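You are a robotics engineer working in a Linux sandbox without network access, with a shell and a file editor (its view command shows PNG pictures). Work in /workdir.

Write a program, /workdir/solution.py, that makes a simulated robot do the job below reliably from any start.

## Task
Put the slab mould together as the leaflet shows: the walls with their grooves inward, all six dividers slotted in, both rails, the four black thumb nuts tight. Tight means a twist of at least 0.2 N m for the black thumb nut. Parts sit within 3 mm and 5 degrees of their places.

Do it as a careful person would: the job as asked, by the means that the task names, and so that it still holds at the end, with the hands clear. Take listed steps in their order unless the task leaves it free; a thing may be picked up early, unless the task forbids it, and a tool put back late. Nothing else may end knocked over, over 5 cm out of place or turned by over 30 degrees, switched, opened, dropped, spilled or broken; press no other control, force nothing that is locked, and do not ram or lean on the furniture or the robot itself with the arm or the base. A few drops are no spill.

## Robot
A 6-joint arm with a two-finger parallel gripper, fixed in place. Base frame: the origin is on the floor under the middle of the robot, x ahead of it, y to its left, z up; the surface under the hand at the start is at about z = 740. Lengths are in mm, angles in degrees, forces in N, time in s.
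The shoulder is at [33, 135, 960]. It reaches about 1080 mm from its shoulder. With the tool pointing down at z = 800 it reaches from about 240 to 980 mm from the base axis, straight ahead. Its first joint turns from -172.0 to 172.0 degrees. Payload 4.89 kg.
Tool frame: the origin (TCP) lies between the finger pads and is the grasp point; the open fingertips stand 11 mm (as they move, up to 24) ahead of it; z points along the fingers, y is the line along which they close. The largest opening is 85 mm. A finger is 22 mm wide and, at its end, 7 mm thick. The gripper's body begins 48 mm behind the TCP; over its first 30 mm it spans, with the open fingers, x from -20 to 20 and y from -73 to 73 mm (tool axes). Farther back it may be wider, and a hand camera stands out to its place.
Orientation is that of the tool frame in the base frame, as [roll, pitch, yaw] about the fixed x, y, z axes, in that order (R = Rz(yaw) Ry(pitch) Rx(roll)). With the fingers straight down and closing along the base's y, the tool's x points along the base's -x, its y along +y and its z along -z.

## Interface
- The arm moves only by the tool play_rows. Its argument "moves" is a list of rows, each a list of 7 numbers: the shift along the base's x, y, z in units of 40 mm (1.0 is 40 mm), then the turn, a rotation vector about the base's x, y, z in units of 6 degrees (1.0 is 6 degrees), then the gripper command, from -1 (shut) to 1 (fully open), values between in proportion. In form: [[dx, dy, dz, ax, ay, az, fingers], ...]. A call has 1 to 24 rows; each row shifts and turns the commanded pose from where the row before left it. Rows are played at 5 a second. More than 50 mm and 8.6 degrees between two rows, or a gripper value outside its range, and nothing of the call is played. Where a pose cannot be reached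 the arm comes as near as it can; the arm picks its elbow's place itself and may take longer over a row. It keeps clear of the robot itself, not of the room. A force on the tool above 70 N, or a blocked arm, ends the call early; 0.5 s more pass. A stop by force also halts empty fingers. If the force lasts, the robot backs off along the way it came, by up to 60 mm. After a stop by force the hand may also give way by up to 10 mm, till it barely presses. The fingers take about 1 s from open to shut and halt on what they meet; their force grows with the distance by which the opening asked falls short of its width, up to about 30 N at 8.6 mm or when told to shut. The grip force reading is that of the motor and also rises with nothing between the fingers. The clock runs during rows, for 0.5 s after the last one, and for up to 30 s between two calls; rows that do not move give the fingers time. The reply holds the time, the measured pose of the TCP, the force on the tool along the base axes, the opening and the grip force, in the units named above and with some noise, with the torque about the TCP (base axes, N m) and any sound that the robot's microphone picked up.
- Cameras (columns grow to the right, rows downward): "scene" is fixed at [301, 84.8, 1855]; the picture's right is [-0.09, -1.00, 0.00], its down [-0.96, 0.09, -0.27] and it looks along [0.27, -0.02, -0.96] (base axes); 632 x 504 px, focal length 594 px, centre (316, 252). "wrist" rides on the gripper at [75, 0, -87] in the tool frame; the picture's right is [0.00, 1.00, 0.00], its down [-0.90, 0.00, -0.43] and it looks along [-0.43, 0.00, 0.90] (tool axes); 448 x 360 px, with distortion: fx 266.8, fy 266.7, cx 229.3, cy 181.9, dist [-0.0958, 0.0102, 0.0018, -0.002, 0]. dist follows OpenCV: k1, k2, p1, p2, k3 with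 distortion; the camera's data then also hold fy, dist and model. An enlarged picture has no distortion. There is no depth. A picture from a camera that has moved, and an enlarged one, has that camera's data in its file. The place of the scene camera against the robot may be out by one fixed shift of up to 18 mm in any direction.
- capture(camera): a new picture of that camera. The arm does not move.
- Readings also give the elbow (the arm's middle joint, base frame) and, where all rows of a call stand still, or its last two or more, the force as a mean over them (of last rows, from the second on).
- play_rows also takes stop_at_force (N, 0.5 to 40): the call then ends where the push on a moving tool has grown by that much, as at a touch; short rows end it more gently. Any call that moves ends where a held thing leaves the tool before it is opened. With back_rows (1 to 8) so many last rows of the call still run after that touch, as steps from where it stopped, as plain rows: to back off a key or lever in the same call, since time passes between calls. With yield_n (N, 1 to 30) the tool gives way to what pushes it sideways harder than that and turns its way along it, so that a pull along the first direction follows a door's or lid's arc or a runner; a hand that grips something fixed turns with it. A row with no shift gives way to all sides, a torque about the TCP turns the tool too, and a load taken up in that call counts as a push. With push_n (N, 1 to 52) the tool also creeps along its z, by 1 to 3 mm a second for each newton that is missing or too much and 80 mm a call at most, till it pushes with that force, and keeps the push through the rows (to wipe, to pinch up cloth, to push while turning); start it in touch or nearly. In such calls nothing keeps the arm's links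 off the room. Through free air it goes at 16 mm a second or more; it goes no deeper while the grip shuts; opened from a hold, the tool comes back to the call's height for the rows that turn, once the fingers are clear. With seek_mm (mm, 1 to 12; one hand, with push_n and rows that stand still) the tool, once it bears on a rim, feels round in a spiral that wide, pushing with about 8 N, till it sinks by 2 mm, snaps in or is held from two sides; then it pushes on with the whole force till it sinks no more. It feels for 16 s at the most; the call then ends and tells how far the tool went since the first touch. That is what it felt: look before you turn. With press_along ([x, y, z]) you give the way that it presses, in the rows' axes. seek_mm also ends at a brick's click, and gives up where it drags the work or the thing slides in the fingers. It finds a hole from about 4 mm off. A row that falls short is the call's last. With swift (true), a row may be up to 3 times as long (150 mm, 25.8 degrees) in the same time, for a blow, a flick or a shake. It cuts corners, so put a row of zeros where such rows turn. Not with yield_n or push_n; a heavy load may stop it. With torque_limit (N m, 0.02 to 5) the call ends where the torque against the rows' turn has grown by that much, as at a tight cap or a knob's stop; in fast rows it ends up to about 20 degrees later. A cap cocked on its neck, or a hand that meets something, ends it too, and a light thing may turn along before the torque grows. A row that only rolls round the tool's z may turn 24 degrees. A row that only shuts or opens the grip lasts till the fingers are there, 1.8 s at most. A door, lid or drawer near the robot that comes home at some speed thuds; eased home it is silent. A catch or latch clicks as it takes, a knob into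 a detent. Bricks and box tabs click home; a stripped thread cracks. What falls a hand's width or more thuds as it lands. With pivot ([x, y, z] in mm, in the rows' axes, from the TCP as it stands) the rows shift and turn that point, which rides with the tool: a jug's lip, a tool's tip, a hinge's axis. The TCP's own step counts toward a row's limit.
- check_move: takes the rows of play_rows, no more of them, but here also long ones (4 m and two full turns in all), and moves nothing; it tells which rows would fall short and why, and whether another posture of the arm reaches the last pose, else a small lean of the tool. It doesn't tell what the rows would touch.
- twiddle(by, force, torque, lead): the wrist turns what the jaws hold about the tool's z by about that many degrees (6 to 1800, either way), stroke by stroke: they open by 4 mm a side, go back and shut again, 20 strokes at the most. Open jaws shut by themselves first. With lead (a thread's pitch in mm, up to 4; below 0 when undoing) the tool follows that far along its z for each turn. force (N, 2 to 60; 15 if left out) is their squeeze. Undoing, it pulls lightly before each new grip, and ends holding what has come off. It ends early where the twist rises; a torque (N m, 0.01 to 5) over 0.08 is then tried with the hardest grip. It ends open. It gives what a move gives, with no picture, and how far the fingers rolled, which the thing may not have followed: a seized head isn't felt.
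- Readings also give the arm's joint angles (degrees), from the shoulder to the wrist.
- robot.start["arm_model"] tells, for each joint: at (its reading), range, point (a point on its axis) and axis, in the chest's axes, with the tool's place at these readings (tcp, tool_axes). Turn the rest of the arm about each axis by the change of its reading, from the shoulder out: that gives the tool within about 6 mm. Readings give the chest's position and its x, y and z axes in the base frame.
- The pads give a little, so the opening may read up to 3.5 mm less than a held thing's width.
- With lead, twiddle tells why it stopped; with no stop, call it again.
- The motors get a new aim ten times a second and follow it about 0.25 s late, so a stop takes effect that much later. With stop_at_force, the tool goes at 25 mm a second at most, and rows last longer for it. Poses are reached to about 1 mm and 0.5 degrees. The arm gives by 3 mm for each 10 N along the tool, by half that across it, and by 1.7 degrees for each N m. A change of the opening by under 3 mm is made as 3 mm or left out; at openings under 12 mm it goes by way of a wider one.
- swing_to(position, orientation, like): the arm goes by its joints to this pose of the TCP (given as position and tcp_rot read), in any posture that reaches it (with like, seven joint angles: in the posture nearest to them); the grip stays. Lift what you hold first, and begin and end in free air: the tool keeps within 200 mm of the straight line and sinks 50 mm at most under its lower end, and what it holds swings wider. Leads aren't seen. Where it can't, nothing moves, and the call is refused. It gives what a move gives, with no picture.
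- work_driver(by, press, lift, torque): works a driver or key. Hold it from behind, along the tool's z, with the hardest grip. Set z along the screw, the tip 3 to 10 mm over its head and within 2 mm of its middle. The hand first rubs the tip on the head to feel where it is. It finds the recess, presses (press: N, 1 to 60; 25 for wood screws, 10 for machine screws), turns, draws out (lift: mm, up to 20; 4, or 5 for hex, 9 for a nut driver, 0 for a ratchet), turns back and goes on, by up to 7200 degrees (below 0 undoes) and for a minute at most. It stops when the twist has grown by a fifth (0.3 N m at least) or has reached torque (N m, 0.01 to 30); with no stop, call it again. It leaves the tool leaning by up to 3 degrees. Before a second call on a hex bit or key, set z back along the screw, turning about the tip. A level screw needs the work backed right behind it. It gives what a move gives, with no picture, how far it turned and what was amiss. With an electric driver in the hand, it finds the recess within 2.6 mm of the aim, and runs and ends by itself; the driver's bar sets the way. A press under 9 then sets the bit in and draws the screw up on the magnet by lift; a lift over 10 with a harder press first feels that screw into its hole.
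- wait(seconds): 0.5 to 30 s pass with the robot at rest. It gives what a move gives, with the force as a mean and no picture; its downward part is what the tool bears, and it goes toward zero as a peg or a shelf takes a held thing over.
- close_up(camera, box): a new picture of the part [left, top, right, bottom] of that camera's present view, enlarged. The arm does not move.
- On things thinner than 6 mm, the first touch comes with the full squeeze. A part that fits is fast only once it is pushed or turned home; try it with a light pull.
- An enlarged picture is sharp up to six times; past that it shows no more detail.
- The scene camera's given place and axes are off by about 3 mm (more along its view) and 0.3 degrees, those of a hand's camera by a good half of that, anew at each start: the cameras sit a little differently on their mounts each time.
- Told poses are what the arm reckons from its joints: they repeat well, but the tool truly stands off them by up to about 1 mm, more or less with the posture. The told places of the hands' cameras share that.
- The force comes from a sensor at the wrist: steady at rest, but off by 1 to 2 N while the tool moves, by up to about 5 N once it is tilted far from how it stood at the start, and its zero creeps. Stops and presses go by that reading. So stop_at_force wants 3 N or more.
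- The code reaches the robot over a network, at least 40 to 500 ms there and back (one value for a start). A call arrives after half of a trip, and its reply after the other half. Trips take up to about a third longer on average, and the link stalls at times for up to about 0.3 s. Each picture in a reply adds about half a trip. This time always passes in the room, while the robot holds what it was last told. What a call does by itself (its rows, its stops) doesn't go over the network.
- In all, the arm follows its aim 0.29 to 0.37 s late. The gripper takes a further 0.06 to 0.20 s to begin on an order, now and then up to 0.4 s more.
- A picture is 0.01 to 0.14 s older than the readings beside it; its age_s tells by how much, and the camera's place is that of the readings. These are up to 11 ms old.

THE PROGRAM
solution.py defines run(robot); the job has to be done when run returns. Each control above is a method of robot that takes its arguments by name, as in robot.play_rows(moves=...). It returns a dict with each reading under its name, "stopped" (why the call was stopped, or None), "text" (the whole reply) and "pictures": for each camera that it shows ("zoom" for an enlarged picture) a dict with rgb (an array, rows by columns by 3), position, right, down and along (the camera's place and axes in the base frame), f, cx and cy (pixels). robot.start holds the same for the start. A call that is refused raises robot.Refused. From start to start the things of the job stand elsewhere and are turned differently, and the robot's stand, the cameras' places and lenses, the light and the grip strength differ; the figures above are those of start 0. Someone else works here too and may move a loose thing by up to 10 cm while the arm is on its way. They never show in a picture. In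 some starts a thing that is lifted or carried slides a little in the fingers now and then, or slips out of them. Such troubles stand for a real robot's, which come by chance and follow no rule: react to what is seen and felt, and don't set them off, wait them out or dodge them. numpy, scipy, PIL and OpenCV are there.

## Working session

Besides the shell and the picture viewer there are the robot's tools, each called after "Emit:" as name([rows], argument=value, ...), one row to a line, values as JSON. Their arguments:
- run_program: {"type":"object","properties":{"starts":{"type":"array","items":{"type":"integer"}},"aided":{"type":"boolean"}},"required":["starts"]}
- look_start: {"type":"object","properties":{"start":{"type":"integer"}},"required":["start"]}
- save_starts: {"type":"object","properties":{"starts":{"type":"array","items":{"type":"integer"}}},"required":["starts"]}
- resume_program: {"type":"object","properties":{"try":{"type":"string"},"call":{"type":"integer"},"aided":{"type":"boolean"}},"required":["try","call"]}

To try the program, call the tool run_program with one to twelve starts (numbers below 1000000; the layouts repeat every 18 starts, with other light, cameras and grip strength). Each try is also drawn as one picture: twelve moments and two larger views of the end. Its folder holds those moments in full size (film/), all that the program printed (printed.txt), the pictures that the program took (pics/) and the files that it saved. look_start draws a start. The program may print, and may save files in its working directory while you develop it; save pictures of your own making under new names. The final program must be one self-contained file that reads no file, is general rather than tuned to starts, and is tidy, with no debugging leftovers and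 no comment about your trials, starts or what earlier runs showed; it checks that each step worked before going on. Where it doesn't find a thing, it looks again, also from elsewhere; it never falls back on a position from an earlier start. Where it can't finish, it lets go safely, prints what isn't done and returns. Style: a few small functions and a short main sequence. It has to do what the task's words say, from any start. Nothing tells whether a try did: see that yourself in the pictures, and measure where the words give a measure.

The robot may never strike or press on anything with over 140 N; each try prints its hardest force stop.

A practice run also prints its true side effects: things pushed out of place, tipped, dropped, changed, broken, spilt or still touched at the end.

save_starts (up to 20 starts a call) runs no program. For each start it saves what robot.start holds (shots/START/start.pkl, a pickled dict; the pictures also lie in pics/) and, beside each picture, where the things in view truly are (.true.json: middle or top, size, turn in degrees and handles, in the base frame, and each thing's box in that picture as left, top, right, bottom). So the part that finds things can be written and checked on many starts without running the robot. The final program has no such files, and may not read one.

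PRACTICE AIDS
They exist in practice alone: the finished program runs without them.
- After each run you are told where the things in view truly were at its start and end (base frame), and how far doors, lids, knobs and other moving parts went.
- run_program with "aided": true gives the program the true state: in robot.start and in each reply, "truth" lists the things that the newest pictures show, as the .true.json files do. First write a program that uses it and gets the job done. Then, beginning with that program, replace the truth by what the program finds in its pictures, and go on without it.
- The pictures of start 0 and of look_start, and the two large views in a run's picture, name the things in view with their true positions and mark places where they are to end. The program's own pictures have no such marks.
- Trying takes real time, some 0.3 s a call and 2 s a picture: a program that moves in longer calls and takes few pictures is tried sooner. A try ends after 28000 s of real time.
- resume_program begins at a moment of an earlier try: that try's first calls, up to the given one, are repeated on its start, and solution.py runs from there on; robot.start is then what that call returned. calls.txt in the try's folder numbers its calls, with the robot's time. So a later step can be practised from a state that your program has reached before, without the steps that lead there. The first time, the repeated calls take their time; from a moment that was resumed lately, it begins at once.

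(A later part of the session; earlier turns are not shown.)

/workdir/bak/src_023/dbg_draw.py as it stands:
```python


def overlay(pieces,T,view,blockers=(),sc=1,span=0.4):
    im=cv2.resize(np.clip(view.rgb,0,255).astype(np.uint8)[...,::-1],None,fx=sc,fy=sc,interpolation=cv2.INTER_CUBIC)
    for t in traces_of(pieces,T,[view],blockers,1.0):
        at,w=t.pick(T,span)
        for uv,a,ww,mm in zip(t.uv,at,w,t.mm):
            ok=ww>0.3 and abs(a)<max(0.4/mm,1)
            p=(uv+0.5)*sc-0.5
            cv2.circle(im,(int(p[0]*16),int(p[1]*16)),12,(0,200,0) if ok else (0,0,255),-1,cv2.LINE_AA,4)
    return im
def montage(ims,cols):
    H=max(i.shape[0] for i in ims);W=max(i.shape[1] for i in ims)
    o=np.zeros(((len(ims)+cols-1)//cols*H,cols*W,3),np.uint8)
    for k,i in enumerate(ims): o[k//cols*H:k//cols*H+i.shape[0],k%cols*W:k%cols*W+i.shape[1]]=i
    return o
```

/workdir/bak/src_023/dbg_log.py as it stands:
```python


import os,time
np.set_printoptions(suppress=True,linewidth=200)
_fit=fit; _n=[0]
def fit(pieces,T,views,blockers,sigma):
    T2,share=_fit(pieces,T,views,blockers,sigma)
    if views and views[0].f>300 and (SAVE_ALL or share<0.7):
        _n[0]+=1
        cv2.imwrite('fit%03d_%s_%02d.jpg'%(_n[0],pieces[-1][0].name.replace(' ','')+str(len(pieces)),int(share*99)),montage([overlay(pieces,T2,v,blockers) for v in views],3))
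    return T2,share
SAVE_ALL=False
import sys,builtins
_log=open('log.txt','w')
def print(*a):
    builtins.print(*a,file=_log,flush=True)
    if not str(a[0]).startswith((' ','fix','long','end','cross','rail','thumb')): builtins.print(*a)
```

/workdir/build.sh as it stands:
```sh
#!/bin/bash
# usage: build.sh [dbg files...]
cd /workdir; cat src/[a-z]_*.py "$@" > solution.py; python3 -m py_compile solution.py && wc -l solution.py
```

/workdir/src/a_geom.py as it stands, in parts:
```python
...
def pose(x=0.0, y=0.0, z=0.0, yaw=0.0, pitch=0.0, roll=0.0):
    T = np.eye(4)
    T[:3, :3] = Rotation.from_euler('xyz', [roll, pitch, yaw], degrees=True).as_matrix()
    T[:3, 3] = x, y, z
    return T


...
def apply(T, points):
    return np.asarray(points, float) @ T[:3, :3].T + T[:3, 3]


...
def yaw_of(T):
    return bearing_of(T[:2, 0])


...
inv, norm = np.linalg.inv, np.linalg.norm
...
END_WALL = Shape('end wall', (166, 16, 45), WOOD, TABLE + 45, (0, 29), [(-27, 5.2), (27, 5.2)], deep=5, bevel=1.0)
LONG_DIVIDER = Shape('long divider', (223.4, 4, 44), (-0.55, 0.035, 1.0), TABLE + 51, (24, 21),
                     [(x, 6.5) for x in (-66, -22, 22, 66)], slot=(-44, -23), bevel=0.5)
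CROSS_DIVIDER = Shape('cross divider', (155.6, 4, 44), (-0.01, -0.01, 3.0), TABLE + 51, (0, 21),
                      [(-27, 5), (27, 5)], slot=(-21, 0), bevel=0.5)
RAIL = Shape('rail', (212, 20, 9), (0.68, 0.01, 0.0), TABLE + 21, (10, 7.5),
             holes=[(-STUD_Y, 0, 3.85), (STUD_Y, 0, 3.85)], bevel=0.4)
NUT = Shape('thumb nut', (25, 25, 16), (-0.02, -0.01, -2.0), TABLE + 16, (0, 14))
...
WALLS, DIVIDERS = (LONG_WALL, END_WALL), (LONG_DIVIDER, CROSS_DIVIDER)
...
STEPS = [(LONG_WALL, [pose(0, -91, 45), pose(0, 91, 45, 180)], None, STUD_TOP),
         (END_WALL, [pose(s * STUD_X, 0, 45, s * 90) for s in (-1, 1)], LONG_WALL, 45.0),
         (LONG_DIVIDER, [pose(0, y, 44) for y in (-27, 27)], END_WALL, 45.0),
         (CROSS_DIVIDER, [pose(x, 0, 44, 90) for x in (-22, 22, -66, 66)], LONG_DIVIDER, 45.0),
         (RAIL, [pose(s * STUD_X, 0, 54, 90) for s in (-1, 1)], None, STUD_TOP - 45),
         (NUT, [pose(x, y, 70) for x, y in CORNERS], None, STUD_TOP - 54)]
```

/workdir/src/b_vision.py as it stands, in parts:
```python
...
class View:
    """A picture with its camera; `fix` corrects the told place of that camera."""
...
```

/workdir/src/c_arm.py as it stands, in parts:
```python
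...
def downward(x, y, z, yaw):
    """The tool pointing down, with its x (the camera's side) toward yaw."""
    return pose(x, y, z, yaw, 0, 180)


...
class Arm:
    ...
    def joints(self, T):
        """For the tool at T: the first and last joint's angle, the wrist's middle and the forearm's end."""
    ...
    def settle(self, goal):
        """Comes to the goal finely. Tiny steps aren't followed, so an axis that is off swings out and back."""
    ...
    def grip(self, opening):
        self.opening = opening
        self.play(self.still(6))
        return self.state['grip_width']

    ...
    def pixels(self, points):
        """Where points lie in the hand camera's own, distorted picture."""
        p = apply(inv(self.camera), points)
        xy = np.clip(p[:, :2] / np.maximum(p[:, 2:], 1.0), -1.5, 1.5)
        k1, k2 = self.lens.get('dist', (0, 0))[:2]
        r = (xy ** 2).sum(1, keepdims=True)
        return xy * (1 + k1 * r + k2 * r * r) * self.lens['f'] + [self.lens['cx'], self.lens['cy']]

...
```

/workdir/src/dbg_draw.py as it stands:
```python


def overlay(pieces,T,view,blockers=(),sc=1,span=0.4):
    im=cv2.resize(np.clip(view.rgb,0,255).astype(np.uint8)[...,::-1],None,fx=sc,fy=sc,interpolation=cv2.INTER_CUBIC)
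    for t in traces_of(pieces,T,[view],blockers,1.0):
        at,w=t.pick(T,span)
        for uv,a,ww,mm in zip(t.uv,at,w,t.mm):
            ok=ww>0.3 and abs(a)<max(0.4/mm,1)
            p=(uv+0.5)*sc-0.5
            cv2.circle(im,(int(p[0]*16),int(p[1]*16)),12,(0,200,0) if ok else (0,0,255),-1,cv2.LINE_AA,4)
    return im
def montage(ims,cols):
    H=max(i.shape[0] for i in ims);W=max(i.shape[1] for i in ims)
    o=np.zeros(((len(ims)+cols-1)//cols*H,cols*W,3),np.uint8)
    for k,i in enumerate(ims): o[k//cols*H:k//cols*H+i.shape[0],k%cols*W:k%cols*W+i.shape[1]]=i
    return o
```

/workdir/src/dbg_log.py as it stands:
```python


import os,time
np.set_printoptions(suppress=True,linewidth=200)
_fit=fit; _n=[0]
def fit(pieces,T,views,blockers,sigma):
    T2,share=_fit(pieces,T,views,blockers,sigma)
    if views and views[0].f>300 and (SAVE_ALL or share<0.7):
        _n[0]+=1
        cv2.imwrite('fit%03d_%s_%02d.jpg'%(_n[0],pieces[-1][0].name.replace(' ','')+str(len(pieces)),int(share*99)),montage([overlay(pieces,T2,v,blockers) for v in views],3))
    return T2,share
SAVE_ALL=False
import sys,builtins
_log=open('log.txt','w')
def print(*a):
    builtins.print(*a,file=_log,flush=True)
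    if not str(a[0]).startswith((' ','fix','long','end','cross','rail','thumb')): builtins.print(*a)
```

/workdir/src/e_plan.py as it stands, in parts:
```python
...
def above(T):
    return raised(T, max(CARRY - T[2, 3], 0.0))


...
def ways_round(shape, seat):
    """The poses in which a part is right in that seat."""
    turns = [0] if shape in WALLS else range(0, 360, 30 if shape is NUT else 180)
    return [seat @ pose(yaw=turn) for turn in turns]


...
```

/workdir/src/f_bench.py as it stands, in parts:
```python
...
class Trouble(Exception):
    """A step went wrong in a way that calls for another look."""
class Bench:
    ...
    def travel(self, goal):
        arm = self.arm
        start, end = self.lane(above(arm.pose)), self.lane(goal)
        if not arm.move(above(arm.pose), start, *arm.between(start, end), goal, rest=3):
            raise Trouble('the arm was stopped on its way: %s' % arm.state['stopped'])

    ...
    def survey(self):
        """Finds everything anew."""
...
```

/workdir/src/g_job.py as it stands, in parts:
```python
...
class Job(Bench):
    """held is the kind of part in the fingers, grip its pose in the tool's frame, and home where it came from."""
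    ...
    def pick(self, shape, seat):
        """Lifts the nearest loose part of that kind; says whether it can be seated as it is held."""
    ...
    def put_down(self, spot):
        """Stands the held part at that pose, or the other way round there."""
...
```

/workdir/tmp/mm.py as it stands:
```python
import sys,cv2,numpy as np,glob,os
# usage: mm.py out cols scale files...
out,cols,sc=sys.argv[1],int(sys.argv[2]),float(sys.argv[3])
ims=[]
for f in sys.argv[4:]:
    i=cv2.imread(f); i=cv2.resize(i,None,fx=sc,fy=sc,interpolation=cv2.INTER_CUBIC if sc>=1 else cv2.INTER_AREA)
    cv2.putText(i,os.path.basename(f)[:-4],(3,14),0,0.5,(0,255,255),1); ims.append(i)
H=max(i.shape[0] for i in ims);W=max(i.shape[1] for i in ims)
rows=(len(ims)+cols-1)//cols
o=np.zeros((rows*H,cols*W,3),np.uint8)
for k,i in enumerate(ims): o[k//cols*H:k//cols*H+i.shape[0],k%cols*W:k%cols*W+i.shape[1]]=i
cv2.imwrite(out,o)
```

```bash
cd /workdir; ls runs/023_start70/film runs/023_start56/film runs/023_start64/film; tail -12 runs/023_start54/printed.txt | cut -c1-300; python3 tmp/mm.py tmp/o.jpg 2 1 runs/023_start54/film/11* runs/023_start70/film/11* runs/023_start56/film/11* runs/023_start64/film/11*
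```

```text
runs/023_start56/film:
00_0s.png
01_45s.png
02_70s.png
03_103s.png
04_163s.png
05_229s.png
06_288s.png
07_401s.png
08_499s.png
09_685s.png
10_802s.png
11_899s.png

runs/023_start64/film:
00_0s.png
01_28s.png
02_60s.png
03_82s.png
04_137s.png
05_173s.png
06_228s.png
07_286s.png
08_356s.png
09_439s.png
10_576s.png
11_693s.png

runs/023_start70/film:
00_0s.png
01_30s.png
02_72s.png
03_96s.png
04_146s.png
05_206s.png
06_258s.png
07_361s.png
08_451s.png
09_560s.png
10_770s.png
11_828s.png
  File "<frozen runpy>", line 88, in _run_code
  File "solution.py", line 1015, in run
    job.insist(shape, seat, mate, slide)
    ~~~~~~~~~~^^^^^^^^^^^^^^^^^^^^^^^^^^
  File "solution.py", line 1005, in insist
    self.survey()
    ~~~~~~~~~~~^^
  File "solution.py", line 795, in survey
    raise Trouble('the base does not show')
<run_path>.Trouble: the base does not show
```

View /workdir/tmp/o.jpg

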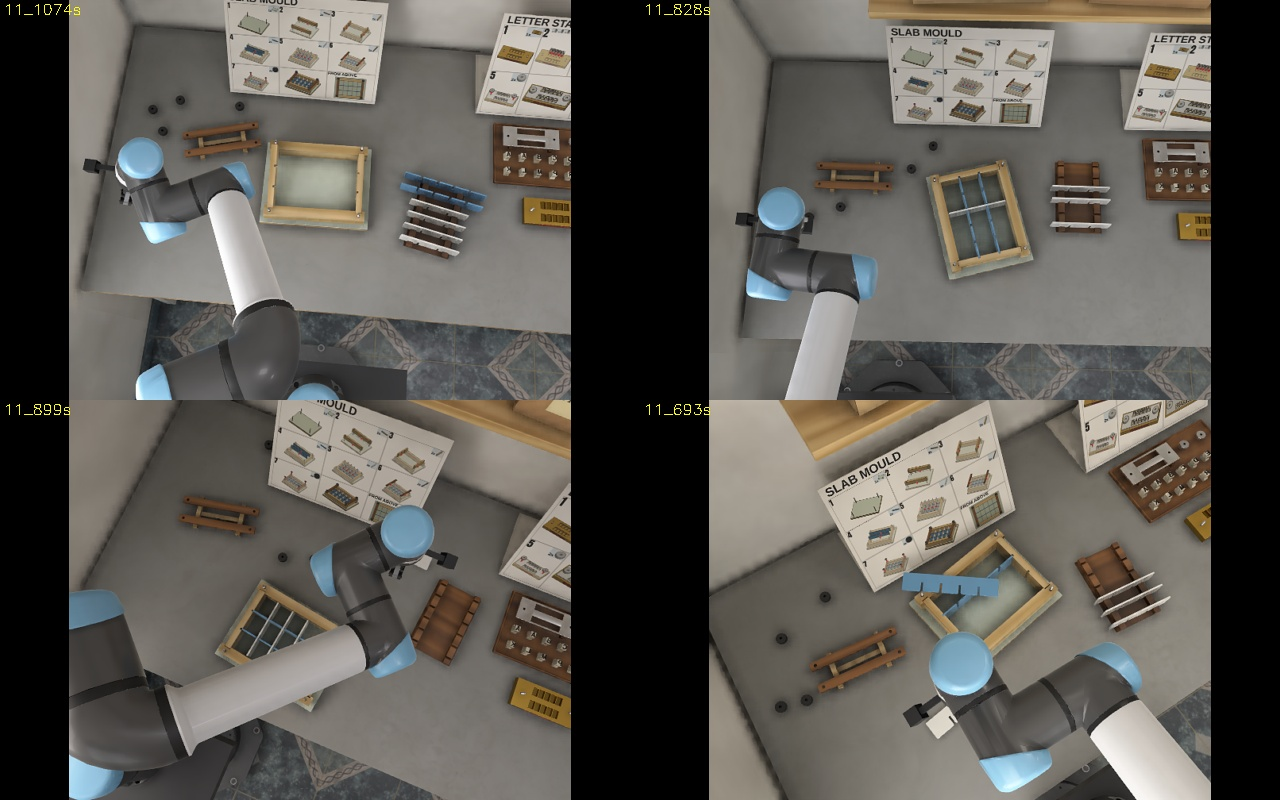

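```bash
cd /workdir; df -h . | tail -1; du -sh runs; ls runs/023_start57/pics | wc -l; python3 - <<'E'
from PIL import Image
import glob
fs=sorted(glob.glob('/workdir/runs/023_start57/pics/*.png'))
import collections
print(collections.Counter(Image.open(f).size for f in fs))
print(fs[200:204])
E
grep -c . runs/023_start57/calls.txt; free -g | head -2
```

```text
/dev/vda        252G  2.7G   79G   4% /
1.2G	runs
734
Counter({(448, 358): 365, (632, 504): 1, (448, 360): 1})
['/workdir/runs/023_start57/pics/408_zoom.png', '/workdir/runs/023_start57/pics/409_zoom.png', '/workdir/runs/023_start57/pics/416_zoom.png', '/workdir/runs/023_start57/pics/417_zoom.png']
689
               total        used        free      shared  buff/cache   available
Mem:               3           0           3           0           0           3
```

```bash
cd /workdir; cat > src/dbg_slide.py <<'E'


import pickle
CROSS_DIVIDER.hold=(12,21); LONG_DIVIDER.hold=(44,21); END_WALL.hold=(20,29)
CARRY=905.0
_g=grips_of
def grips_of(shape):
    return [g for g in _g(shape) if shape not in DIVIDERS or g[2]==shape.hold[0]]
LOG=[]
def record(job,tag,k):
    arm=job.arm; shape=job.held; recs=[]; truth=[]
    end=arm.pixels(apply(arm.pose@job.grip,[(shape.size[0]/2,0,0)]))[0]; end=np.clip(end,[38,31],[400,329])
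    cx=int(end[0])
    boxes=[[cx-37,end[1]-30,cx+38,end[1]+30]]+([[cx-56,y,cx+56,y+90] for y in (0,90,180,270)] if shape in DIVIDERS else [[cx-112,y,cx+112,y+180] for y in (0,120)])
    for b in boxes:
        r=arm.robot.close_up(camera='wrist',box=[int(v) for v in b]); p=r['pictures']['zoom']
        v=View(p,arm.grey,arm.fix); arm.pose=v.told@inv(arm.mount)
        p=dict(p); p['rgb']=cv2.imencode('.png',p['rgb'])[1]; recs.append(p)
        truth+=[t for t in r.get('truth',[]) if t['name'].split()[-1]==shape.name.split()[-1] and t not in truth]
    c=apply(arm.pose@job.grip,(0,0,-shape.size[2]/2))
    t=min(truth,key=lambda t:norm(np.array(t['centre'])-c)) if truth else None
    d=None if t is None else (np.array(t['centre'])-c)@(arm.pose@job.grip)[:3,:3]
    print(' ',k,shape.name,tag,arm.state['clock'],None if t is None else (d.round(1),t['tilt'],t['foot_top_z']),arm.state['grip_width'])
    LOG.append(dict(k=k,tag=tag,name=shape.name,pics=recs,pose=arm.pose.copy(),grip=job.grip.copy(),truth=t,d=d,fix=arm.fix.copy(),grey=arm.grey.copy(),width=arm.state['grip_width']))
def run(robot):
    job=Job(robot); arm=job.arm
    job.survey(); job.sight_held=lambda: False
    plan=[CROSS_DIVIDER,LONG_DIVIDER,END_WALL]*4+[CROSS_DIVIDER,LONG_DIVIDER,RAIL,NUT]*2
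    _move=arm.move; cur=[0]
    def move(*p,**o):
        if o.get('step')==10.0 and job.held: record(job,'ref',cur[0])
        return _move(*p,**o)
    arm.move=move
    for k,shape in enumerate(plan):
        cur[0]=k; seat=[s for s in STEPS if s[0] is shape][0][1][0]
        try:
            job.pick(shape,seat)
            if arm.state['stopped']: raise Trouble('lift '+arm.state['stopped'])
            tool=min((job.base@w@inv(job.grip) for w in ways_round(shape,seat)),key=lambda T:abs(arm.joints(T)[1]))
            job.travel(above(tool)); record(job,'mould',k)
            if not arm.move(above(pose(30,20)@tool),rest=3): raise Trouble('move '+arm.state['stopped'])
            arm.settle(above(tool)); record(job,'settled',k)
            job.put_down(job.home)
        except Trouble as e:
            print('trouble',k,shape.name,e,arm.state['text'][:600].replace('\n',' | '), (arm.pose-job.home)[:3,3].round())
            job.held=None; arm.opening=85.; arm.grip(85.); 
            job.travel(downward(*job.home[:2,3],1000,yaw_of(arm.pose)))
            r=robot.close_up(camera='wrist',box=[0,0,448,360]); r2=robot.capture(camera='scene')
            print('  after',job.home[:3,3].round(),[(t['centre'],t['tilt']) for t in r['truth']+r2['truth'] if t['name'].split()[-1]==shape.name.split()[-1]])
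        pickle.dump(LOG,open('log.pkl','wb'))
E
./build.sh src/dbg_draw.py src/dbg_log.py src/dbg_slide.py
```

```text
1098 solution.py
```

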